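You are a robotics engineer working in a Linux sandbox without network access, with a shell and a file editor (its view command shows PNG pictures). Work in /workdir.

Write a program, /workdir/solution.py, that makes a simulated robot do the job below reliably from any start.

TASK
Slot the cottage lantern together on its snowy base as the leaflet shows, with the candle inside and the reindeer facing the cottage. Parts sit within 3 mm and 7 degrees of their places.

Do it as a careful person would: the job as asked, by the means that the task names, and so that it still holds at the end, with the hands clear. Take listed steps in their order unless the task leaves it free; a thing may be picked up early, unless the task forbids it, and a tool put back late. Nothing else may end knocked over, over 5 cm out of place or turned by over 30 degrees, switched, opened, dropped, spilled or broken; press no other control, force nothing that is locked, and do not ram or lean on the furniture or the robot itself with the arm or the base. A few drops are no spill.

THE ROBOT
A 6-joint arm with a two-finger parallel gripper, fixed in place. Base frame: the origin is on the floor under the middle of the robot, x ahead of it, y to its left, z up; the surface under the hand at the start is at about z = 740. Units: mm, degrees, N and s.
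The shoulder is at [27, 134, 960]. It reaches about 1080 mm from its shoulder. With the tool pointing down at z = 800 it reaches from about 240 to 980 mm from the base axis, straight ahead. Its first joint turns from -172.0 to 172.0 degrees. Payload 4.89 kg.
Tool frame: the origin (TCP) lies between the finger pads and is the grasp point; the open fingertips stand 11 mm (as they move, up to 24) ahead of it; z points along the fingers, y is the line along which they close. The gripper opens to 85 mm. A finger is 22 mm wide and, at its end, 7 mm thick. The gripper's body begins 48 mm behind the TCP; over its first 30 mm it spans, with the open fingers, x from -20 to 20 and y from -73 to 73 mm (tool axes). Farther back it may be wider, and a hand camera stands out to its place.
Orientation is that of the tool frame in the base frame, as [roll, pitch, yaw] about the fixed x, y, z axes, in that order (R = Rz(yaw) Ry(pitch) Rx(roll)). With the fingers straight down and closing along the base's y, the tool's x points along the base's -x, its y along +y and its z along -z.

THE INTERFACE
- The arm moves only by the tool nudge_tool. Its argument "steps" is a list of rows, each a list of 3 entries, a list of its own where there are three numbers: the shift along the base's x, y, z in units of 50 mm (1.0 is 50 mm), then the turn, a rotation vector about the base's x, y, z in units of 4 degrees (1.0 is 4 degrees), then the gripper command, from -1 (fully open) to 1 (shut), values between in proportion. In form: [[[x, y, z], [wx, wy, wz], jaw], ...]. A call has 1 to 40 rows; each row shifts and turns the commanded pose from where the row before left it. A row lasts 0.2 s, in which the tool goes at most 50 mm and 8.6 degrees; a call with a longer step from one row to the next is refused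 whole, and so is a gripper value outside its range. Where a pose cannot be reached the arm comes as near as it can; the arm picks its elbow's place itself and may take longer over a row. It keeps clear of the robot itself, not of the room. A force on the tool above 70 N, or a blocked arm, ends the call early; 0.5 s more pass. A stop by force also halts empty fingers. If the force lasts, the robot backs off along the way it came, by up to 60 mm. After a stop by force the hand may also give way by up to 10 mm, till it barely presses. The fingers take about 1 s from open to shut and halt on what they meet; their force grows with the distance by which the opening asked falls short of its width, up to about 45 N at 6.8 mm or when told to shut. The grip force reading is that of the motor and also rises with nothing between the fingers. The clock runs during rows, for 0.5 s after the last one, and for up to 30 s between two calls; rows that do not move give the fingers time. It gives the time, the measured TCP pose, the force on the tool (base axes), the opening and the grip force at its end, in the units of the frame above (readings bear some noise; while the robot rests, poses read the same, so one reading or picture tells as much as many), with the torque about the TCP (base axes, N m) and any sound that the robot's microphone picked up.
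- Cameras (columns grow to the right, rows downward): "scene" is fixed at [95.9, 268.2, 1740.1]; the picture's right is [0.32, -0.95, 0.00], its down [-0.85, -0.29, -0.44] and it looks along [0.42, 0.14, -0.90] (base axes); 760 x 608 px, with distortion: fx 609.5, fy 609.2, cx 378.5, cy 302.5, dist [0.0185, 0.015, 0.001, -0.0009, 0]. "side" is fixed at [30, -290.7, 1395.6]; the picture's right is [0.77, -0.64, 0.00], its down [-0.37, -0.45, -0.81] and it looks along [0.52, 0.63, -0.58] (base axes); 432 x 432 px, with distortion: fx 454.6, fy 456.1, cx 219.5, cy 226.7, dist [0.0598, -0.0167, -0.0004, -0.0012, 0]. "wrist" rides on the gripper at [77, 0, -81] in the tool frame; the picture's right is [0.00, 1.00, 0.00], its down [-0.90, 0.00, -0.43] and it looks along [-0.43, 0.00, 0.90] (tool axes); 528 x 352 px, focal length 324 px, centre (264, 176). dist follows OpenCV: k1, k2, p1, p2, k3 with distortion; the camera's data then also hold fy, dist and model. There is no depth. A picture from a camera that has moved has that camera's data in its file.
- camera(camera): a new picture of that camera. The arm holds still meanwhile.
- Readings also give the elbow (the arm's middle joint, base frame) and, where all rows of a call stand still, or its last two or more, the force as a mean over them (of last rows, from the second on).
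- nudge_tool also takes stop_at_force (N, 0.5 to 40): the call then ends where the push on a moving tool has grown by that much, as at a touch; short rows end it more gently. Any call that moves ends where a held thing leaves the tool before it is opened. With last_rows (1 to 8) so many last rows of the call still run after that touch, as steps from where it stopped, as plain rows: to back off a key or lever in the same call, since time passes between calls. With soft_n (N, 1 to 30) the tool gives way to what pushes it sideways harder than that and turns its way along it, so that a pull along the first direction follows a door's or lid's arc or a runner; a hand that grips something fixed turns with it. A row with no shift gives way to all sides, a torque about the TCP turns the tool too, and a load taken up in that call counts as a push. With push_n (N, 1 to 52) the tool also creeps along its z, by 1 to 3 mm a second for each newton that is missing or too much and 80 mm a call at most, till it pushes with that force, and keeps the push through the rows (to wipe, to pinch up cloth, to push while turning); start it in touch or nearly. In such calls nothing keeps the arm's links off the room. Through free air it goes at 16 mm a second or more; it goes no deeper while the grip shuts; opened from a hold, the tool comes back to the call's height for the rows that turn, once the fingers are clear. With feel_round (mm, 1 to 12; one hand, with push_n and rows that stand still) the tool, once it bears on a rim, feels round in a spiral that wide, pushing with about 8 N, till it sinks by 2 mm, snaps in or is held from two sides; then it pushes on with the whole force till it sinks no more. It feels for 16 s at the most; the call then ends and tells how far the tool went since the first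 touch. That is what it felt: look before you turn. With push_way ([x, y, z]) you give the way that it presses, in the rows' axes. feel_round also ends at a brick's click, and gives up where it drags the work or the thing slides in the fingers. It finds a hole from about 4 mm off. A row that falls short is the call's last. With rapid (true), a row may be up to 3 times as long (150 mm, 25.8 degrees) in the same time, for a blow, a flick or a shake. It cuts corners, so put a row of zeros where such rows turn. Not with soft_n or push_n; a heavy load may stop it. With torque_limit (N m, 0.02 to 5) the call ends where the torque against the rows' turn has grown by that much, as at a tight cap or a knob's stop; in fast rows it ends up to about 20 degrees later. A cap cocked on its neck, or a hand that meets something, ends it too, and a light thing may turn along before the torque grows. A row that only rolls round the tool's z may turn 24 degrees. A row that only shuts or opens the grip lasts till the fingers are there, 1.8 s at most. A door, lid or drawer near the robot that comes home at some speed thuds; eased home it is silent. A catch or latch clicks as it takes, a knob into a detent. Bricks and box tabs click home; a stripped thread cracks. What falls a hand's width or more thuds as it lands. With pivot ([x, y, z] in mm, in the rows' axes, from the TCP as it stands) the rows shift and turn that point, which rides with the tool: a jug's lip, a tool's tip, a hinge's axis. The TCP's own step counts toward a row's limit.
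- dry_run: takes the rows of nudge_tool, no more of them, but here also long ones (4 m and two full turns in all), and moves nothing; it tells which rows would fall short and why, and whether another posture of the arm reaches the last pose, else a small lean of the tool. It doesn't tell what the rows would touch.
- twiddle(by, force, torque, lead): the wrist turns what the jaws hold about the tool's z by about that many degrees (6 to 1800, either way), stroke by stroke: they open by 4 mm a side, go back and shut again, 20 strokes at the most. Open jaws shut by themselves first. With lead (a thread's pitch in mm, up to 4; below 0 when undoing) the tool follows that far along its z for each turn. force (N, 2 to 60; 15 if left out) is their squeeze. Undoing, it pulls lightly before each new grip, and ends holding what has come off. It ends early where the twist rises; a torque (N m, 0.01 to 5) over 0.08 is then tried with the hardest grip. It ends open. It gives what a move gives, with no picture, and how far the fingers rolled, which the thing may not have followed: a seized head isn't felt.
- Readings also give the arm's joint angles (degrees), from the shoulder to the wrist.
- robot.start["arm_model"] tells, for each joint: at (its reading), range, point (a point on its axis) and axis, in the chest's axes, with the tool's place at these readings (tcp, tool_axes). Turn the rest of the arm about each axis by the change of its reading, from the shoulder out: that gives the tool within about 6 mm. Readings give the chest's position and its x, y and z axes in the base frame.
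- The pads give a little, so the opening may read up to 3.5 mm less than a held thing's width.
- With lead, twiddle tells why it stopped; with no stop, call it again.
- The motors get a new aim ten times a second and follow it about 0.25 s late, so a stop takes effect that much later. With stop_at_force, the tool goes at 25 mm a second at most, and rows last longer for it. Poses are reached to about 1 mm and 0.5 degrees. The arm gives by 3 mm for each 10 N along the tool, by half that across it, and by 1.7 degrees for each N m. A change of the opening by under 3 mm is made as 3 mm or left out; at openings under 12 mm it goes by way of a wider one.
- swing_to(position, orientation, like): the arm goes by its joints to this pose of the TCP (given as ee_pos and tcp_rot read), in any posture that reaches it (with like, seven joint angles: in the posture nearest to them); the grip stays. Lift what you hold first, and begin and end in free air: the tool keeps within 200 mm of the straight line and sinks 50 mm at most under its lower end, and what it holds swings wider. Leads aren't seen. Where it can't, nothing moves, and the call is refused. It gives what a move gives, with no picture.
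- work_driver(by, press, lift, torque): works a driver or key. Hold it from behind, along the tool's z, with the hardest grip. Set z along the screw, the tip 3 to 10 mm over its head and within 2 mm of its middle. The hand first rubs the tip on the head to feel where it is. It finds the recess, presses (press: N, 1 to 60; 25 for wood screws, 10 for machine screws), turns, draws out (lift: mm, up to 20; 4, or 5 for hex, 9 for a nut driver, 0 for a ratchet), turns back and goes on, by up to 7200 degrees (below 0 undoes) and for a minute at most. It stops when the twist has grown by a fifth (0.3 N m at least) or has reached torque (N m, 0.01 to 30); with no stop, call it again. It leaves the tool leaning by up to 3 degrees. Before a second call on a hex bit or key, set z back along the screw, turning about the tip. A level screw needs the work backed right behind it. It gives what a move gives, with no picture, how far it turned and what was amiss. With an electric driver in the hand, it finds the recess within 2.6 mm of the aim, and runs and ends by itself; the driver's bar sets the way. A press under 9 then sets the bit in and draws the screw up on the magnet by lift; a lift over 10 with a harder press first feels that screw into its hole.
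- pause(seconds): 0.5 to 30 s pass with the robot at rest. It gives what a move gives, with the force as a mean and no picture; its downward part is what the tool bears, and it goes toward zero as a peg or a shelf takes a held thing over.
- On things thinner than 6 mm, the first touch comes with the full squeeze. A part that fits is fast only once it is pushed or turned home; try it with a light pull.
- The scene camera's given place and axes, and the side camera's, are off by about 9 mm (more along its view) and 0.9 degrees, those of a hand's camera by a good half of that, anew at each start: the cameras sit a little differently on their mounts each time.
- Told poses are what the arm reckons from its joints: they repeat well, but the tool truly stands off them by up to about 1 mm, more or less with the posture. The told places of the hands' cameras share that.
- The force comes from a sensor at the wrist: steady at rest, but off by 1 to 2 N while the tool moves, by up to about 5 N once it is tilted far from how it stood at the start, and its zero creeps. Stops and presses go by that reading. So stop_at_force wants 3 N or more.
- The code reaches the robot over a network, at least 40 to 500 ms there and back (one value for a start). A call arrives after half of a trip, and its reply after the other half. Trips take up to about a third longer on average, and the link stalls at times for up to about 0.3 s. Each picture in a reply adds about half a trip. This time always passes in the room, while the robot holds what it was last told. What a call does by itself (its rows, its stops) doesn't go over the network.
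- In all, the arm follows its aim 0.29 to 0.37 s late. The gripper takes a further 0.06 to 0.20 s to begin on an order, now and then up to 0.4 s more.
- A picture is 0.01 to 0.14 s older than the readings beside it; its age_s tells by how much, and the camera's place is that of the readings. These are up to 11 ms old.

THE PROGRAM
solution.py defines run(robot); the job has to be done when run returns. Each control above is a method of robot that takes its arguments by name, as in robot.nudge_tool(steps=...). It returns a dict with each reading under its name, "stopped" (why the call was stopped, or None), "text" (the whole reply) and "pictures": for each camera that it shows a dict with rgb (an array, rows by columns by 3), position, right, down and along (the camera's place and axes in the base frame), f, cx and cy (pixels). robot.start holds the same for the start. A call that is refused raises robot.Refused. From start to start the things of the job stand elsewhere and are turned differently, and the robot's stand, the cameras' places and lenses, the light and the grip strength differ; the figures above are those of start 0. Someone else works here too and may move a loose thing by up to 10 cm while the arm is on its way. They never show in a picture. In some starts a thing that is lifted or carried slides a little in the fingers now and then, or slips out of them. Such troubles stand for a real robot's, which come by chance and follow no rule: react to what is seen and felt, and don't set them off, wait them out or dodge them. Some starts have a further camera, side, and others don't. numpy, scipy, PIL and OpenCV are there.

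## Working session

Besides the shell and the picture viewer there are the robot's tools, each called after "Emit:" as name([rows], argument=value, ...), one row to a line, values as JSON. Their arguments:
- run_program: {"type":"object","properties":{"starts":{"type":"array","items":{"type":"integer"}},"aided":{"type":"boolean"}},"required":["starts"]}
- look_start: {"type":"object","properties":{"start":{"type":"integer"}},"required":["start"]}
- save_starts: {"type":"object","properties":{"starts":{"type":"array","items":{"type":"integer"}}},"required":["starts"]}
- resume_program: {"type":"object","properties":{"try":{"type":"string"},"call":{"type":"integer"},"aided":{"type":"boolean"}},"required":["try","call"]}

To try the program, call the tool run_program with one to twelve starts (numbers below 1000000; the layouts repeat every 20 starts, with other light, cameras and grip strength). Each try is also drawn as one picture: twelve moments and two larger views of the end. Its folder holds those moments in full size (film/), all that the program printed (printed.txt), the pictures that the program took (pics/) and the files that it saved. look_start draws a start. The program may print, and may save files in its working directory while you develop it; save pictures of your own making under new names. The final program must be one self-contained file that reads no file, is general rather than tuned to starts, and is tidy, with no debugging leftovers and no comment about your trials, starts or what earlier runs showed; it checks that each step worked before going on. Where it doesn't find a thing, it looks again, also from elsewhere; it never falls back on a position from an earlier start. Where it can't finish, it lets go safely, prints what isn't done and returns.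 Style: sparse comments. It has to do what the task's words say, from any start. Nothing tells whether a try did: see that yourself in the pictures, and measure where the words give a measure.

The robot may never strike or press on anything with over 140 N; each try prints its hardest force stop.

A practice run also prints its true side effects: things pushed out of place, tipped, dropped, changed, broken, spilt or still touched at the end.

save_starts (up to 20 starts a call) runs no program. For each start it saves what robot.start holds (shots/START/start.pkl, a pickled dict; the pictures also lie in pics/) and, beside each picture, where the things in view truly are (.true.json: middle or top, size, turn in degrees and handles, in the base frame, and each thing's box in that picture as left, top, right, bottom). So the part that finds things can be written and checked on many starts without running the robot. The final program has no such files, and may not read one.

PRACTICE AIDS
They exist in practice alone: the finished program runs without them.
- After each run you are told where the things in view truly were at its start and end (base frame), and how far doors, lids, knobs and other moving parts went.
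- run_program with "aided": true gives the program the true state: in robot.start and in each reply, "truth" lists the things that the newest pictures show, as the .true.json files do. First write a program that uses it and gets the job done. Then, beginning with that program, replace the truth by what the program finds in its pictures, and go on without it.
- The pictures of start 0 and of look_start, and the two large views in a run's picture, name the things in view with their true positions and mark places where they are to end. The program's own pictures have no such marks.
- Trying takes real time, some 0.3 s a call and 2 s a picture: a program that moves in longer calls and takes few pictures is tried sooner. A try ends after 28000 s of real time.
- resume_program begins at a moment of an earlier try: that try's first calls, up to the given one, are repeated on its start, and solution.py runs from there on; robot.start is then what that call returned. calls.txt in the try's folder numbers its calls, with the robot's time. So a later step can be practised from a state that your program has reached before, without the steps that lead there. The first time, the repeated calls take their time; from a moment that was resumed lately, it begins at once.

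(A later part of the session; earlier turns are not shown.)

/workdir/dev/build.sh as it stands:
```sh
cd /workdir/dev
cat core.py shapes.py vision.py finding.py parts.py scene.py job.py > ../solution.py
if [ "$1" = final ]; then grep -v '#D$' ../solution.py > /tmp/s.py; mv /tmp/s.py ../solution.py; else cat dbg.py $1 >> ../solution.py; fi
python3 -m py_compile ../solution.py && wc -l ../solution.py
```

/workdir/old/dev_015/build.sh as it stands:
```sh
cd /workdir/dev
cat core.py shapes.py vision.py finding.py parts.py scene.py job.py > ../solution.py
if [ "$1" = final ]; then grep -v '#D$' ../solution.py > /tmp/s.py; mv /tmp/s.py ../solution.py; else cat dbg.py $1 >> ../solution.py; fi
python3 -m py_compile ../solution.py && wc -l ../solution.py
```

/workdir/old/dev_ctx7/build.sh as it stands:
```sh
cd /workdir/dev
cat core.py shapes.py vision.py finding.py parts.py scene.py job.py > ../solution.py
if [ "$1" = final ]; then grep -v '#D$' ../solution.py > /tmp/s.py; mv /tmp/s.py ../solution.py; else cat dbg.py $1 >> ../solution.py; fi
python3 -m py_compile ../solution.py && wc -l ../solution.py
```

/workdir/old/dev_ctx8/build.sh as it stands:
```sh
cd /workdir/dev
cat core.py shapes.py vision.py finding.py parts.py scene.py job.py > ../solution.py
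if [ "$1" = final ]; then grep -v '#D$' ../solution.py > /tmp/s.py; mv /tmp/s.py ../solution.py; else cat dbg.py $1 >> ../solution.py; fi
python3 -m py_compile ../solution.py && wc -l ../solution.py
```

```bash
cd /workdir; bash dev/build.sh final; wc -l solution.py; grep -n "say(\|#D\|pickle\|open(" solution.py | head; python3 -m py_compile solution.py && echo ok; sed -n 1,120p solution.py
```

```text
1709 ../solution.py
1709 solution.py
215:    def open(self, opening):
220:        self.open(opening)
1266:                self.arm.open(85)
1439:        arm.open(grip.opening)
1623:        arm.open(0)
ok
import contextlib
import copy
import functools
import itertools

import numpy as np
import cv2
from scipy import ndimage, optimize
from scipy.spatial.transform import Rotation

EX, EY, EZ = np.eye(3)
DOWN = np.diag([-1.0, 1.0, -1.0])


# ---------------------------------------------------------------- geometry

def unit(v):
    v = np.asarray(v, float)
    return v / np.linalg.norm(v, axis=-1, keepdims=True)


def rot(w):
    """Rotation matrix of a rotation vector in degrees."""
    return cv2.Rodrigues(np.radians(np.asarray(w, float)))[0]


def rotvec(R):
    return np.degrees(Rotation.from_matrix(R[:3, :3]).as_rotvec())


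def pose(p=(0, 0, 0), R=np.eye(3)):
    T = np.eye(4)
    T[:3, :3], T[:3, 3] = R, p
    return T


def inv(T):
    return pose(-T[:3, :3].T @ T[:3, 3], T[:3, :3].T)


def apply(T, P):
    return np.asarray(P, float) @ T[:3, :3].T + T[:3, 3]


def shifted(T, d):
    return pose(T[:3, 3] + d, T[:3, :3])


def twist(x):
    return pose(x[:3], rot(x[3:6]))


def offset_of(T):
    return np.r_[T[:3, 3], rotvec(T)]


def heading(a):
    return np.array([np.cos(np.radians(a)), np.sin(np.radians(a)), 0.0])


def bearing(p):
    return np.degrees(np.arctan2(p[1], p[0]))


def yaw_of(T):
    return bearing(T[:3, 0])


def tilt_of(T):
    return np.degrees(np.arccos(min(abs(T[2, 2]), 1)))


def wrap(a):
    return (a + 180.0) % 360.0 - 180.0


def swing_of(z, start=-EZ):
    """Shortest rotation vector from start to the direction z."""
    axis = np.cross(start, z)
    s = np.linalg.norm(axis)
    return axis / max(s, 1e-9) * np.degrees(np.arctan2(s, start @ z))


# ---------------------------------------------------------------- the arm

class Kinematics:
    def __init__(self, start):
        m = start["arm_model"]
        self.joints = [i for i, a in enumerate(m["axis"]) if np.linalg.norm(a) > 0.5]
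        chest = pose(start["chest position"], np.array(start["chest axes"], float).T)
        self.zero = np.array(m["at"], float)[self.joints]
        self.range = np.array(m["range"], float)[self.joints]
        self.points = apply(chest, np.array(m["point"], float)[self.joints])
        self.axes = unit(np.array(m["axis"], float)[self.joints]) @ chest[:3, :3].T
        self.tool = chest @ pose(m["tcp"], np.array(m["tool_axes"], float).T)

    def forward(self, q):
        T, points, axes = np.eye(4), [], []
        for p, a, d in zip(self.points, self.axes, q - self.zero):
            points.append(apply(T, p))
            axes.append(T[:3, :3] @ a)
            R = rot(a * d)
            T = T @ pose(p - R @ p, R)
        return T @ self.tool, np.array(points), np.array(axes)

    def solve(self, goal):
        """Joint angles for a tool pose in the elbow-up posture, or None."""
        q = self.zero.copy()
        q[0] += wrap(bearing(goal[:3, 3] - self.points[0]) - bearing(self.tool[:3, 3] - self.points[0]))
        q[5] += wrap(q[0] - self.zero[0] - spin_of(goal) + spin_of(self.tool))
        for _ in range(40):
            T, points, axes = self.forward(q)
            e = np.r_[goal[:3, 3] - T[:3, 3], 4 * rotvec(goal[:3, :3] @ T[:3, :3].T)]
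            if np.abs(e).max() < 0.3:
                q[5] = wrap(q[5])
                return q
            J = np.r_[np.radians(np.cross(axes, T[:3, 3] - points)).T, 4 * axes.T]
            step = np.linalg.solve(J.T @ J + 0.02 * np.eye(6), J.T @ e)
            q = q + step * min(1.0, 20.0 / np.abs(step).max())
            q[2] = max(q[2], 3.0)
```

Emit:
run_program(starts=[104,105,106,107,108,109,110,111,112,113], aided=false)

```text
start 104: the program ran to its end; ended at 859 s after 403 calls; force stops 0; side effects: none; picture: runs/031_start104/film.png
truly, at the start (base frame, mm): snowy base middle [435.0, 373.0, 748.0], turned -30.0 degrees; battery candle middle [363.0, 55.0, 766.0], turned 172.0 degrees; door gable middle [574.0, 641.0, 796.0], turned -82.0 degrees; window gable middle [556.0, 770.0, 796.0], turned -82.0 degrees; side wall middle [504.0, 763.0, 772.0], turned -82.0 degrees; side wall middle [522.0, 634.0, 772.0], turned -82.0 degrees; dormer roof middle [396.0, 730.0, 766.0], turned -91.0 degrees; chimney roof middle [395.0, 591.0, 772.0], turned -150.0 degrees; tabbed fir half middle [595.0, 181.0, 787.0], turned -91.0 degrees; pointed fir half middle [594.0, 93.0, 789.0], turned -91.0 degrees; reindeer middle [592.0, 8.0, 783.0], turned -91.0 degrees; picket fence middle [525.0, 145.0, 764.0], turned -91.0 degrees; picket fence middle [523.0, 45.0, 764.0], turned -91.0 degrees
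truly, at the end (base frame, mm): snowy base middle [435.0, 373.0, 748.0], turned -30.0 degrees; battery candle middle [416.0, 405.0, 770.0], turned -151.0 degrees; door gable middle [400.0, 377.0, 797.0], turned -30.0 degrees; window gable middle [432.0, 433.0, 797.0], turned -30.0 degrees; side wall middle [449.0, 386.0, 785.0], turned 60.0 degrees; side wall middle [384.0, 424.0, 785.0], turned 60.0 degrees; dormer roof middle [383.0, 424.0, 832.0], turned -30.0 degrees; chimney roof middle [453.0, 383.0, 837.0], turned -30.0 degrees; tabbed fir half middle [507.0, 364.0, 788.0], turned -30.0 degrees; pointed fir half middle [507.0, 364.0, 802.0], turned 60.0 degrees; reindeer middle [468.0, 311.0, 784.0], turned -30.0 degrees; picket fence middle [347.0, 360.0, 765.0], turned 150.0 degrees; picket fence middle [411.0, 323.0, 765.0], turned 150.0 degrees; garden board middle [524.0, 95.0, 747.0], turned -91.0 degrees; cottage lantern leaflet middle [765.0, 341.0, 873.0], turned -91.0 degrees; wall board middle [484.0, 695.0, 747.0], turned -82.0 degrees

start 105: the program ran to its end; ended at 2278 s after 1060 calls; force stops 0; side effects: none; picture: runs/031_start105/film.png
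truly, at the start (base frame, mm): snowy base middle [569.0, 296.0, 748.0], turned 12.0 degrees; battery candle middle [559.0, -89.0, 781.0], turned -153.0 degrees; door gable middle [613.0, 552.0, 796.0], turned -88.0 degrees; window gable middle [609.0, 682.0, 796.0], turned -88.0 degrees; side wall middle [557.0, 680.0, 772.0], turned -88.0 degrees; side wall middle [561.0, 550.0, 772.0], turned -88.0 degrees; dormer roof middle [451.0, 665.0, 766.0], turned -7.0 degrees; chimney roof middle [490.0, 538.0, 772.0], turned -2.0 degrees; tabbed fir half middle [620.0, 118.0, 787.0], turned -90.0 degrees; pointed fir half middle [620.0, 30.0, 789.0], turned -90.0 degrees; reindeer middle [620.0, -55.0, 783.0], turned -90.0 degrees; picket fence middle [550.0, 80.0, 764.0], turned -90.0 degrees; picket fence middle [550.0, -20.0, 764.0], turned -90.0 degrees; garden board middle [550.0, 30.0, 747.0], turned -90.0 degrees
truly, at the end (base frame, mm): snowy base middle [556.0, 293.0, 748.0], turned 12.0 degrees; battery candle middle [522.0, 304.0, 770.0], turned -156.0 degrees; door gable middle [528.0, 272.0, 797.0], turned 12.0 degrees; window gable middle [514.0, 335.0, 797.0], turned 12.0 degrees; side wall middle [558.0, 312.0, 785.0], turned 102.0 degrees; side wall middle [484.0, 295.0, 785.0], turned 102.0 degrees; dormer roof middle [483.0, 295.0, 832.0], turned 12.0 degrees; chimney roof middle [601.0, 335.0, 797.0], turned 12.0 degrees; tabbed fir half middle [478.0, 524.0, 757.0], turned 75.0 degrees; pointed fir half middle [620.0, 30.0, 789.0], turned -90.0 degrees; reindeer middle [620.0, -55.0, 783.0], turned -90.0 degrees; picket fence middle [550.0, 80.0, 764.0], turned -90.0 degrees; picket fence middle [550.0, -20.0, 764.0], turned -90.0 degrees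; wall board middle [528.0, 614.0, 747.0], turned -88.0 degrees; cottage lantern leaflet middle [859.0, 368.0, 873.0], turned -101.0 degrees
tabbed fir half: it didn't go in
tabbed fir half: it didn't go in
tabbed fir half: it slipped out of the fingers
tabbed fir half: it slipped out of the fingers
tabbed fir half: it slipped out of the fingers
Stopped: the tabbed fir half isn't in its place. Not in place: tabbed fir half, pointed fir half, reindeer, left fence, right fence.

start 106: the program ran to its end; ended at 836 s after 392 calls; force stops 0; side effects: none; picture: runs/031_start106/film.png
truly, at the start (base frame, mm): snowy base middle [629.0, 247.0, 748.0], turned 179.0 degrees; battery candle middle [549.0, -99.0, 781.0], turned -178.0 degrees; door gable middle [728.0, 539.0, 796.0], turned -86.0 degrees; window gable middle [720.0, 668.0, 796.0], turned -86.0 degrees; side wall middle [668.0, 665.0, 772.0], turned -86.0 degrees; side wall middle [676.0, 535.0, 772.0], turned -86.0 degrees; dormer roof middle [546.0, 694.0, 766.0], turned -69.0 degrees; chimney roof middle [551.0, 512.0, 772.0], turned 112.0 degrees; tabbed fir half middle [709.0, 92.0, 787.0], turned -84.0 degrees; pointed fir half middle [717.0, 5.0, 789.0], turned -84.0 degrees; reindeer middle [726.0, -80.0, 783.0], turned -84.0 degrees; picket fence middle [643.0, 47.0, 764.0], turned -84.0 degrees; picket fence middle [653.0, -52.0, 764.0], turned -84.0 degrees; garden board middle [648.0, -2.0, 747.0], turned -84.0 degrees
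truly, at the end (base frame, mm): snowy base middle [628.0, 247.0, 748.0], turned 179.0 degrees; battery candle middle [660.0, 229.0, 770.0], turned -114.0 degrees; door gable middle [660.0, 261.0, 797.0], turned -1.0 degrees; window gable middle [659.0, 197.0, 797.0], turned -1.0 degrees; side wall middle [622.0, 230.0, 786.0], turned -91.0 degrees; side wall middle [697.0, 229.0, 785.0], turned -91.0 degrees; dormer roof middle [698.0, 229.0, 832.0], turned 179.0 degrees; chimney roof middle [617.0, 230.0, 837.0], turned 179.0 degrees; tabbed fir half middle [561.0, 220.0, 788.0], turned -1.0 degrees; pointed fir half middle [561.0, 221.0, 802.0], turned -91.0 degrees; reindeer middle [569.0, 286.0, 784.0], turned 179.0 degrees; picket fence middle [699.0, 303.0, 765.0], turned -1.0 degrees; picket fence middle [625.0, 304.0, 765.0], turned 179.0 degrees; garden board middle [648.0, -2.0, 747.0], turned -84.0 degrees; cottage lantern leaflet middle [965.0, 338.0, 873.0], turned -88.0 degrees

start 107: the program ran to its end; ended at 846 s after 433 calls; force stops 0; side effects: none; picture: runs/031_start107/film.png
truly, at the start (base frame, mm): snowy base middle [625.0, 181.0, 748.0], turned 156.0 degrees; battery candle middle [860.0, -172.0, 758.0], turned 92.0 degrees; door gable middle [782.0, 491.0, 796.0], turned -82.0 degrees; window gable middle [764.0, 620.0, 796.0], turned -82.0 degrees; side wall middle [713.0, 613.0, 772.0], turned -82.0 degrees; side wall middle [730.0, 484.0, 772.0], turned -82.0 degrees; dormer roof middle [603.0, 582.0, 766.0], turned -126.0 degrees; chimney roof middle [649.0, 472.0, 772.0], turned -82.0 degrees; tabbed fir half middle [760.0, -4.0, 787.0], turned -88.0 degrees; pointed fir half middle [762.0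, -92.0, 789.0], turned -88.0 degrees; reindeer middle [764.0, -177.0, 783.0], turned -88.0 degrees; picket fence middle [691.0, -44.0, 764.0], turned -88.0 degrees; picket fence middle [693.0, -144.0, 764.0], turned -88.0 degrees
truly, at the end (base frame, mm): snowy base middle [625.0, 181.0, 748.0], turned 156.0 degrees; battery candle middle [647.0, 152.0, 770.0], turned 112.0 degrees; door gable middle [660.0, 181.0, 797.0], turned 156.0 degrees; window gable middle [634.0, 123.0, 797.0], turned 156.0 degrees; side wall middle [613.0, 168.0, 785.0], turned -114.0 degrees; side wall middle [682.0, 137.0, 785.0], turned -114.0 degrees; dormer roof middle [682.0, 136.0, 832.0], turned 156.0 degrees; chimney roof middle [608.0, 169.0, 837.0], turned 156.0 degrees; tabbed fir half middle [553.0, 183.0, 788.0], turned 156.0 degrees; pointed fir half middle [553.0, 183.0, 802.0], turned -114.0 degrees; reindeer middle [587.0, 240.0, 784.0], turned 156.0 degrees; picket fence middle [712.0, 204.0, 765.0], turned -24.0 degrees; picket fence middle [644.0, 234.0, 765.0], turned 156.0 degrees; garden board middle [692.0, -94.0, 747.0], turned -88.0 degrees; cottage lantern leaflet middle [1006.0, 246.0, 873.0], turned -90.0 degrees

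start 108: the program ran to its end; ended at 813 s after 413 calls; force stops 0; side effects: none; picture: runs/031_start108/film.png
truly, at the start (base frame, mm): snowy base middle [698.0, 165.0, 748.0], turned 107.0 degrees; battery candle middle [735.0, -166.0, 781.0], turned -9.0 degrees; door gable middle [764.0, 388.0, 796.0], turned -92.0 degrees; window gable middle [768.0, 518.0, 796.0], turned -92.0 degrees; side wall middle [716.0, 520.0, 772.0], turned -92.0 degrees; side wall middle [712.0, 390.0, 772.0], turned -92.0 degrees; dormer roof middle [612.0, 530.0, 766.0], turned -103.0 degrees; chimney roof middle [630.0, 391.0, 772.0], turned -92.0 degrees; tabbed fir half middle [788.0, -46.0, 787.0], turned -100.0 degrees; pointed fir half middle [773.0, -133.0, 789.0], turned -100.0 degrees; reindeer middle [759.0, -217.0, 783.0], turned -100.0 degrees; picket fence middle [713.0, -72.0, 764.0], turned -100.0 degrees; picket fence middle [696.0, -170.0, 764.0], turned -100.0 degrees; garden board middle [704.0, -121.0, 747.0], turned -100.0 degrees
truly, at the end (base frame, mm): snowy base middle [698.0, 165.0, 748.0], turned 107.0 degrees; battery candle middle [691.0, 129.0, 770.0], turned 116.0 degrees; door gable middle [720.0, 138.0, 797.0], turned 107.0 degrees; window gable middle [659.0, 120.0, 797.0], turned 107.0 degrees; side wall middle [679.0, 165.0, 785.0], turned 17.0 degrees; side wall middle [701.0, 93.0, 785.0], turned 17.0 degrees; dormer roof middle [701.0, 92.0, 832.0], turned 107.0 degrees; chimney roof middle [677.0, 169.0, 837.0], turned 107.0 degrees; tabbed fir half middle [652.0, 221.0, 788.0], turned 107.0 degrees; pointed fir half middle [653.0, 221.0, 802.0], turned 17.0 degrees; reindeer middle [718.0, 232.0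, 784.0], turned 106.0 degrees; picket fence middle [772.0, 114.0, 765.0], turned -73.0 degrees; picket fence middle [750.0, 184.0, 765.0], turned -74.0 degrees; garden board middle [705.0, -121.0, 747.0], turned -99.0 degrees; cottage lantern leaflet middle [1018.0, 244.0, 873.0], turned -73.0 degrees; wall board middle [685.0, 456.0, 747.0], turned -92.0 degrees

start 109: the program ran to its end; ended at 926 s after 400 calls; force stops 0; side effects: none; picture: runs/031_start109/film.png
truly, at the start (base frame, mm): snowy base middle [463.0, 347.0, 748.0], turned -81.0 degrees; battery candle middle [507.0, 20.0, 781.0], turned -85.0 degrees; door gable middle [636.0, 594.0, 796.0], turned -88.0 degrees; window gable middle [632.0, 724.0, 796.0], turned -88.0 degrees; side wall middle [580.0, 723.0, 772.0], turned -88.0 degrees; side wall middle [584.0, 593.0, 772.0], turned -88.0 degrees; dormer roof middle [462.0, 752.0, 766.0], turned -139.0 degrees; chimney roof middle [400.0, 585.0, 765.0], turned -5.0 degrees; tabbed fir half middle [648.0, 140.0, 787.0], turned -95.0 degrees; pointed fir half middle [641.0, 52.0, 789.0], turned -95.0 degrees; reindeer middle [635.0, -33.0, 783.0], turned -95.0 degrees; picket fence middle [576.0, 108.0, 764.0], turned -95.0 degrees; picket fence middle [568.0, 8.0, 764.0], turned -95.0 degrees; garden board middle [572.0, 58.0, 747.0], turned -95.0 degrees; wall board middle [552.0, 657.0, 747.0], turned -88.0 degrees; cottage lantern leaflet middle [876.0, 399.0, 873.0], turned -108.0 degrees
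truly, at the end (base frame, mm): snowy base middle [463.0, 347.0, 748.0], turned -81.0 degrees; battery candle middle [476.0, 382.0, 770.0], turned -122.0 degrees; door gable middle [445.0, 376.0, 797.0], turned -80.0 degrees; window gable middle [508.0, 387.0, 797.0], turned -80.0 degrees; side wall middle [482.0, 344.0, 786.0], turned 9.0 degrees; side wall middle [470.0, 419.0, 785.0], turned 10.0 degrees; dormer roof middle [470.0, 420.0, 832.0], turned -81.0 degrees; chimney roof middle [483.0, 340.0, 837.0], turned -81.0 degrees; tabbed fir half middle [502.0, 286.0, 788.0], turned -81.0 degrees; pointed fir half middle [502.0, 286.0, 802.0], turned 11.0 degrees; reindeer middle [436.0, 283.0, 784.0], turned -81.0 degrees; picket fence middle [397.0, 408.0, 765.0], turned 99.0 degrees; picket fence middle [409.0, 335.0, 765.0], turned -81.0 degrees; garden board middle [572.0, 58.0, 747.0], turned -95.0 degrees; cottage lantern leaflet middle [876.0, 399.0, 873.0], turned -108.0 degrees; wall board middle [551.0, 657.0, 747.0], turned -89.0 degrees

start 110: the program ran to its end; ended at 1239 s after 627 calls; force stops 0; side effects: none; picture: runs/031_start110/film.png
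truly, at the start (base frame, mm): snowy base middle [539.0, 266.0, 748.0], turned 45.0 degrees; battery candle middle [647.0, -125.0, 781.0], turned 154.0 degrees; door gable middle [632.0, 485.0, 796.0], turned -90.0 degrees; window gable middle [632.0, 615.0, 796.0], turned -90.0 degrees; side wall middle [580.0, 615.0, 772.0], turned -90.0 degrees; side wall middle [580.0, 485.0, 772.0], turned -90.0 degrees; dormer roof middle [486.0, 650.0, 766.0], turned 18.0 degrees; chimney roof middle [395.0, 470.0, 757.0], turned -177.0 degrees; tabbed fir half middle [608.0, 64.0, 787.0], turned -90.0 degrees; pointed fir half middle [608.0, -24.0, 789.0], turned -90.0 degrees; reindeer middle [608.0, -109.0, 783.0], turned -90.0 degrees; picket fence middle [538.0, 26.0, 764.0], turned -90.0 degrees; picket fence middle [538.0, -74.0, 764.0], turned -90.0 degrees; wall board middle [550.0, 550.0, 747.0], turned -90.0 degrees
truly, at the end (base frame, mm): snowy base middle [540.0, 266.0, 748.0], turned 45.0 degrees; battery candle middle [504.0, 256.0, 770.0], turned -137.0 degrees; door gable middle [527.0, 234.0, 797.0], turned 45.0 degrees; window gable middle [481.0, 279.0, 797.0], turned 45.0 degrees; side wall middle [531.0, 283.0, 785.0], turned 135.0 degrees; side wall middle [477.0, 229.0, 785.0], turned -45.0 degrees; dormer roof middle [477.0, 229.0, 832.0], turned 45.0 degrees; chimney roof middle [534.0, 286.0, 837.0], turned 45.0 degrees; tabbed fir half middle [567.0, 333.0, 788.0], turned 45.0 degrees; pointed fir half middle [567.0, 333.0, 802.0], turned 135.0 degrees; reindeer middle [608.0, 281.0, 784.0], turned 45.0 degrees; picket fence middle [530.0, 177.0, 765.0], turned -135.0 degrees; picket fence middle [582.0, 230.0, 765.0], turned 45.0 degrees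; garden board middle [538.0, -24.0, 747.0], turned -90.0 degrees; cottage lantern leaflet middle [859.0, 267.0, 873.0], turned -106.0 degrees; wall board middle [549.0, 550.0, 747.0], turned -90.0 degrees
left wall: it slipped out of the fingers
left wall: it slipped out of the fingers
reindeer: it slipped out of the fingers
left fence: it slipped out of the fingers

start 111: the program ran to its end; ended at 897 s after 430 calls; force stops 0; side effects: none; picture: runs/031_start111/film.png
truly, at the start (base frame, mm): snowy base middle [517.0, 319.0, 748.0], turned -22.0 degrees; battery candle middle [343.0, 16.0, 766.0], turned 3.0 degrees; door gable middle [585.0, 575.0, 796.0], turned -80.0 degrees; window gable middle [562.0, 703.0, 796.0], turned -80.0 degrees; side wall middle [511.0, 694.0, 772.0], turned -80.0 degrees; side wall middle [534.0, 566.0, 772.0], turned -80.0 degrees; dormer roof middle [390.0, 652.0, 766.0], turned -77.0 degrees; chimney roof middle [454.0, 550.0, 772.0], turned -80.0 degrees; tabbed fir half middle [589.0, 102.0, 787.0], turned -88.0 degrees; pointed fir half middle [592.0, 14.0, 789.0], turned -88.0 degrees; reindeer middle [595.0, -71.0, 783.0], turned -88.0 degrees; picket fence middle [520.0, 61.0, 764.0], turned -88.0 degrees; picket fence middle [524.0, -39.0, 764.0], turned -88.0 degrees; garden board middle [522.0, 11.0, 747.0], turned -88.0 degrees; cottage lantern leaflet middle [765.0, 359.0, 873.0], turned -91.0 degrees
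truly, at the end (base frame, mm): snowy base middle [517.0, 319.0, 748.0], turned -22.0 degrees; battery candle middle [494.0, 348.0, 770.0], turned -29.0 degrees; door gable middle [482.0, 319.0, 797.0], turned -22.0 degrees; window gable middle [506.0, 378.0, 797.0], turned -22.0 degrees; side wall middle [529.0, 334.0, 785.0], turned 68.0 degrees; side wall middle [459.0, 362.0, 786.0], turned 68.0 degrees; dormer roof middle [458.0, 363.0, 832.0], turned -22.0 degrees; chimney roof middle [534.0, 333.0, 837.0], turned -22.0 degrees; tabbed fir half middle [590.0, 320.0, 788.0], turned -22.0 degrees; pointed fir half middle [590.0, 321.0, 802.0], turned 68.0 degrees; reindeer middle [558.0, 262.0, 784.0], turned -22.0 degrees; picket fence middle [431.0, 294.0, 765.0], turned 158.0 degrees; picket fence middle [500.0, 266.0, 765.0], turned -22.0 degrees; cottage lantern leaflet middle [765.0, 359.0, 873.0], turned -91.0 degrees; garden board middle [522.0, 11.0, 747.0], turned -88.0 degrees; wall board middle [493.0, 625.0, 747.0], turned -80.0 degrees

start 112: the program ran to its end; ended at 803 s after 417 calls; force stops 0; side effects: none; picture: runs/031_start112/film.png
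truly, at the start (base frame, mm): snowy base middle [497.0, 295.0, 748.0], turned 25.0 degrees; battery candle middle [441.0, -52.0, 781.0], turned -167.0 degrees; door gable middle [582.0, 535.0, 796.0], turned -90.0 degrees; window gable middle [582.0, 665.0, 796.0], turned -90.0 degrees; side wall middle [530.0, 665.0, 772.0], turned -90.0 degrees; side wall middle [530.0, 535.0, 772.0], turned -90.0 degrees; dormer roof middle [356.0, 672.0, 761.0], turned 51.0 degrees; chimney roof middle [405.0, 513.0, 772.0], turned -165.0 degrees; tabbed fir half middle [610.0, 89.0, 787.0], turned -102.0 degrees; pointed fir half middle [592.0, 3.0, 789.0], turned -102.0 degrees; reindeer middle [575.0, -80.0, 783.0], turned -102.0 degrees; picket fence middle [534.0, 66.0, 764.0], turned -102.0 degrees; picket fence middle [514.0, -32.0, 764.0], turned -102.0 degrees; wall board middle [500.0, 600.0, 747.0], turned -90.0 degrees
truly, at the end (base frame, mm): snowy base middle [497.0, 295.0, 748.0], turned 25.0 degrees; battery candle middle [461.0, 298.0, 770.0], turned 6.0 degrees; door gable middle [474.0, 268.0, 797.0], turned 25.0 degrees; window gable middle [447.0, 326.0, 797.0], turned 25.0 degrees; side wall middle [495.0, 313.0, 786.0], turned 115.0 degrees; side wall middle [426.0, 281.0, 786.0], turned 115.0 degrees; dormer roof middle [425.0, 281.0, 832.0], turned 25.0 degrees; chimney roof middle [499.0, 315.0, 837.0], turned 25.0 degrees; tabbed fir half middle [546.0, 348.0, 788.0], turned 25.0 degrees; pointed fir half middle [546.0, 348.0, 802.0], turned 115.0 degrees; reindeer middle [566.0, 285.0, 784.0], turned 25.0 degrees; picket fence middle [457.0, 214.0, 765.0], turned -156.0 degrees; picket fence middle [524.0, 245.0, 765.0], turned -155.0 degrees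; garden board middle [523.0, 17.0, 747.0], turned -101.0 degrees; cottage lantern leaflet middle [804.0, 247.0, 873.0], turned -96.0 degrees; wall board middle [500.0, 600.0, 747.0], turned -90.0 degrees

start 113: the program ran to its end; ended at 797 s after 399 calls; force stops 0; side effects: none; picture: runs/031_start113/film.png
truly, at the start (base frame, mm): snowy base middle [576.0, 131.0, 748.0], turned -171.0 degrees; battery candle middle [743.0, -212.0, 766.0], turned -116.0 degrees; door gable middle [682.0, 385.0, 796.0], turned -90.0 degrees; window gable middle [682.0, 515.0, 796.0], turned -90.0 degrees; side wall middle [630.0, 515.0, 772.0], turned -90.0 degrees; side wall middle [630.0, 385.0, 772.0], turned -90.0 degrees; dormer roof middle [515.0, 548.0, 766.0], turned 154.0 degrees; chimney roof middle [537.0, 410.0, 772.0], turned 119.0 degrees; tabbed fir half middle [666.0, -24.0, 787.0], turned -91.0 degrees; pointed fir half middle [664.0, -112.0, 789.0], turned -91.0 degrees; reindeer middle [662.0, -197.0, 783.0], turned -91.0 degrees; picket fence middle [595.0, -61.0, 764.0], turned -91.0 degrees; picket fence middle [593.0, -161.0, 764.0], turned -91.0 degrees; garden board middle [594.0, -111.0, 747.0], turned -91.0 degrees
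truly, at the end (base frame, mm): snowy base middle [576.0, 131.0, 748.0], turned -171.0 degrees; battery candle middle [610.0, 118.0, 770.0], turned 87.0 degrees; door gable middle [606.0, 150.0, 797.0], turned 9.0 degrees; window gable middle [615.0, 87.0, 797.0], turned 9.0 degrees; side wall middle [573.0, 112.0, 785.0], turned -81.0 degrees; side wall middle [648.0, 124.0, 786.0], turned -81.0 degrees; dormer roof middle [649.0, 124.0, 832.0], turned -171.0 degrees; chimney roof middle [568.0, 112.0, 837.0], turned -171.0 degrees; tabbed fir half middle [514.0, 93.0, 788.0], turned 9.0 degrees; pointed fir half middle [514.0, 93.0, 802.0], turned -82.0 degrees; reindeer middle [512.0, 160.0, 784.0], turned -171.0 degrees; picket fence middle [637.0, 197.0, 765.0], turned 9.0 degrees; picket fence middle [563.0, 186.0, 765.0], turned -171.0 degrees; garden board middle [594.0, -111.0, 747.0], turned -91.0 degrees; cottage lantern leaflet middle [879.0, 208.0, 873.0], turned -74.0 degrees; wall board middle [600.0, 450.0, 747.0], turned -90.0 degrees
```

View /workdir/runs/031_start105/film.png

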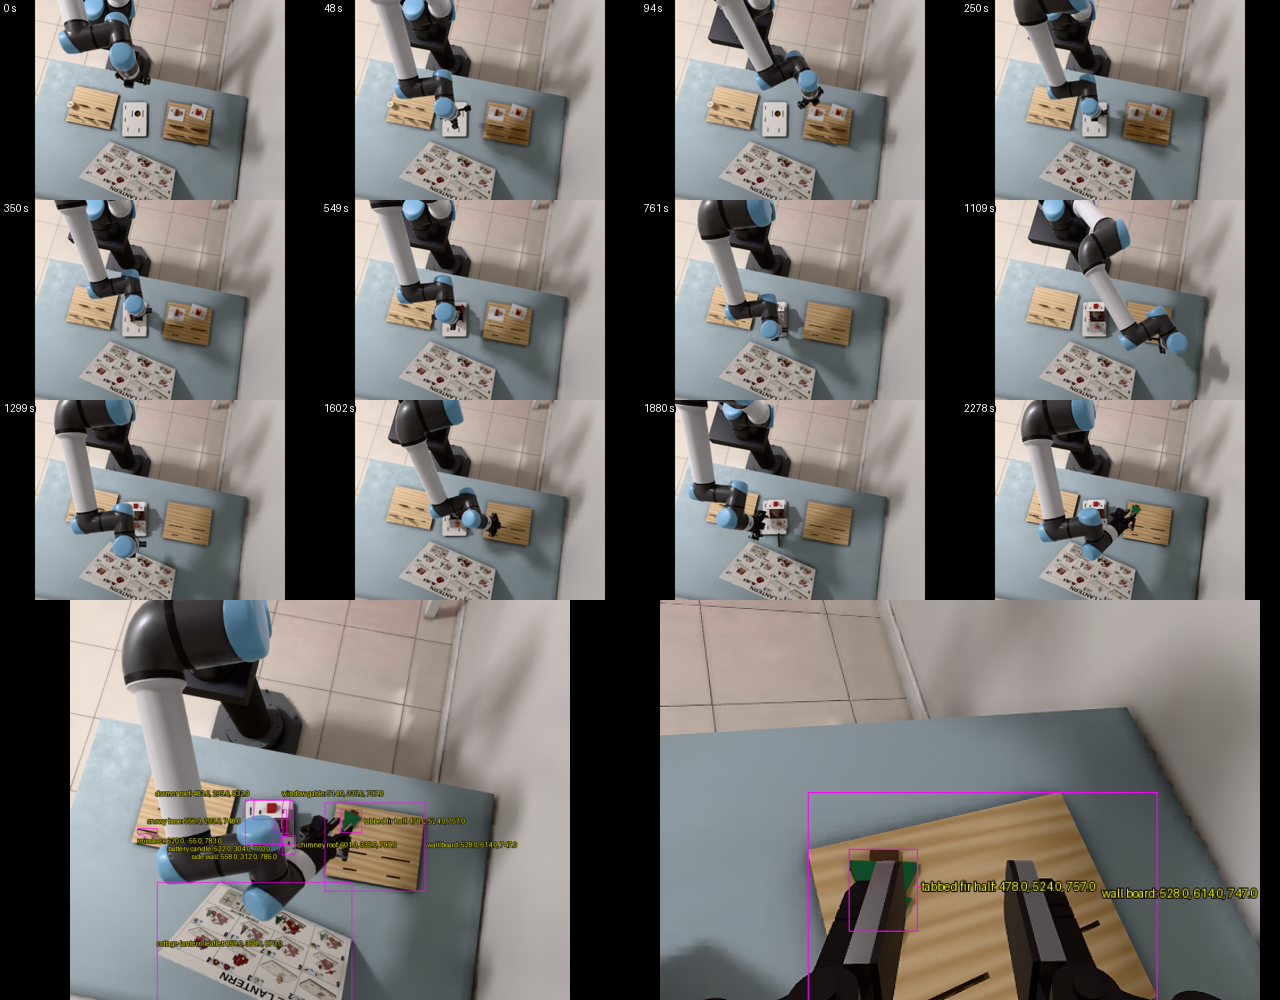

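```bash
cd /workdir; ls runs/031_start105 runs/031_start105/film | head -50; ls runs/031_start105/pics | wc -l; head -30 runs/031_start105/calls.txt; ls dev; wc -l dev/*.py
```

```text
runs/031_start105:
calls.txt
film
film.png
pics
printed.txt
solution.py

runs/031_start105/film:
00_0s.png
01_48s.png
02_94s.png
03_250s.png
04_350s.png
05_549s.png
06_761s.png
07_1109s.png
08_1299s.png
09_1602s.png
10_1880s.png
11_2278s.png
430
1 1.7 s nudge_tool
2 2.0 s dry_run
3 5.4 s nudge_tool
4 5.6 s camera
5 5.9 s dry_run
6 8.8 s nudge_tool
7 10.0 s nudge_tool
8 10.2 s camera
9 10.5 s dry_run
10 13.3 s nudge_tool
11 13.5 s camera
12 13.8 s dry_run
13 16.5 s nudge_tool
14 17.9 s nudge_tool
15 18.2 s camera
16 18.5 s dry_run
17 21.4 s nudge_tool
18 21.6 s camera
19 21.9 s dry_run
20 24.7 s nudge_tool
21 24.9 s camera
22 25.3 s dry_run
23 28.1 s nudge_tool
24 29.4 s nudge_tool
25 29.6 s camera
26 35.4 s dry_run
27 39.2 s nudge_tool
28 40.5 s nudge_tool
29 40.7 s camera
30 41.3 s dry_run
an1.py
an2.py
an3.py
an4.py
an5.py
bt.py
build.sh
c1.py
c2.py
chain.py
core.py
cover.py
dbg.py
direct.py
e1.py
e2.py
e3.py
e4.py
e5.py
e6.py
env.py
f0.py
f1.py
f2.py
f3.py
f4.py
finding.py
grid.py
inject.py
job.py
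lg.sh
lib0.py
meas.py
mount0.pkl
parts.py
r1.py
r2.py
resume.py
roofs0.pkl
s1.py
scene.py
shapes.py
show.py
slides.py
sum.sh
t1.py
t2.py
t3.py
t4.py
t5.py
t6.py
t7.py
t8.py
t9.py
truthful.py
vision.py
x1.py
x2.py
x3.py
x4.py
x5.py
    15 dev/an1.py
    53 dev/an2.py
    39 dev/an3.py
    20 dev/an4.py
    11 dev/an5.py
    18 dev/bt.py
    39 dev/c1.py
    17 dev/c2.py
    14 dev/chain.py
   224 dev/core.py
    47 dev/cover.py
    21 dev/dbg.py
    14 dev/direct.py
    16 dev/e1.py
    39 dev/e2.py
    21 dev/e3.py
    12 dev/e4.py
    28 dev/e5.py
    25 dev/e6.py
    16 dev/env.py
    13 dev/f0.py
    16 dev/f1.py
    18 dev/f2.py
    16 dev/f3.py
    31 dev/f4.py
   164 dev/finding.py
    14 dev/grid.py
    31 dev/inject.py
   534 dev/job.py
    40 dev/lib0.py
    12 dev/meas.py
   173 dev/parts.py
    12 dev/r1.py
    32 dev/r2.py
    25 dev/resume.py
    45 dev/s1.py
   222 dev/scene.py
   242 dev/shapes.py
    21 dev/show.py
    14 dev/slides.py
    24 dev/t1.py
     7 dev/t2.py
     8 dev/t3.py
    12 dev/t4.py
     6 dev/t5.py
    16 dev/t6.py
    11 dev/t7.py
     9 dev/t8.py
     9 dev/t9.py
    19 dev/truthful.py
   183 dev/vision.py
    25 dev/x1.py
    45 dev/x2.py
    58 dev/x3.py
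     8 dev/x4.py
    42 dev/x5.py
  2846 total
```

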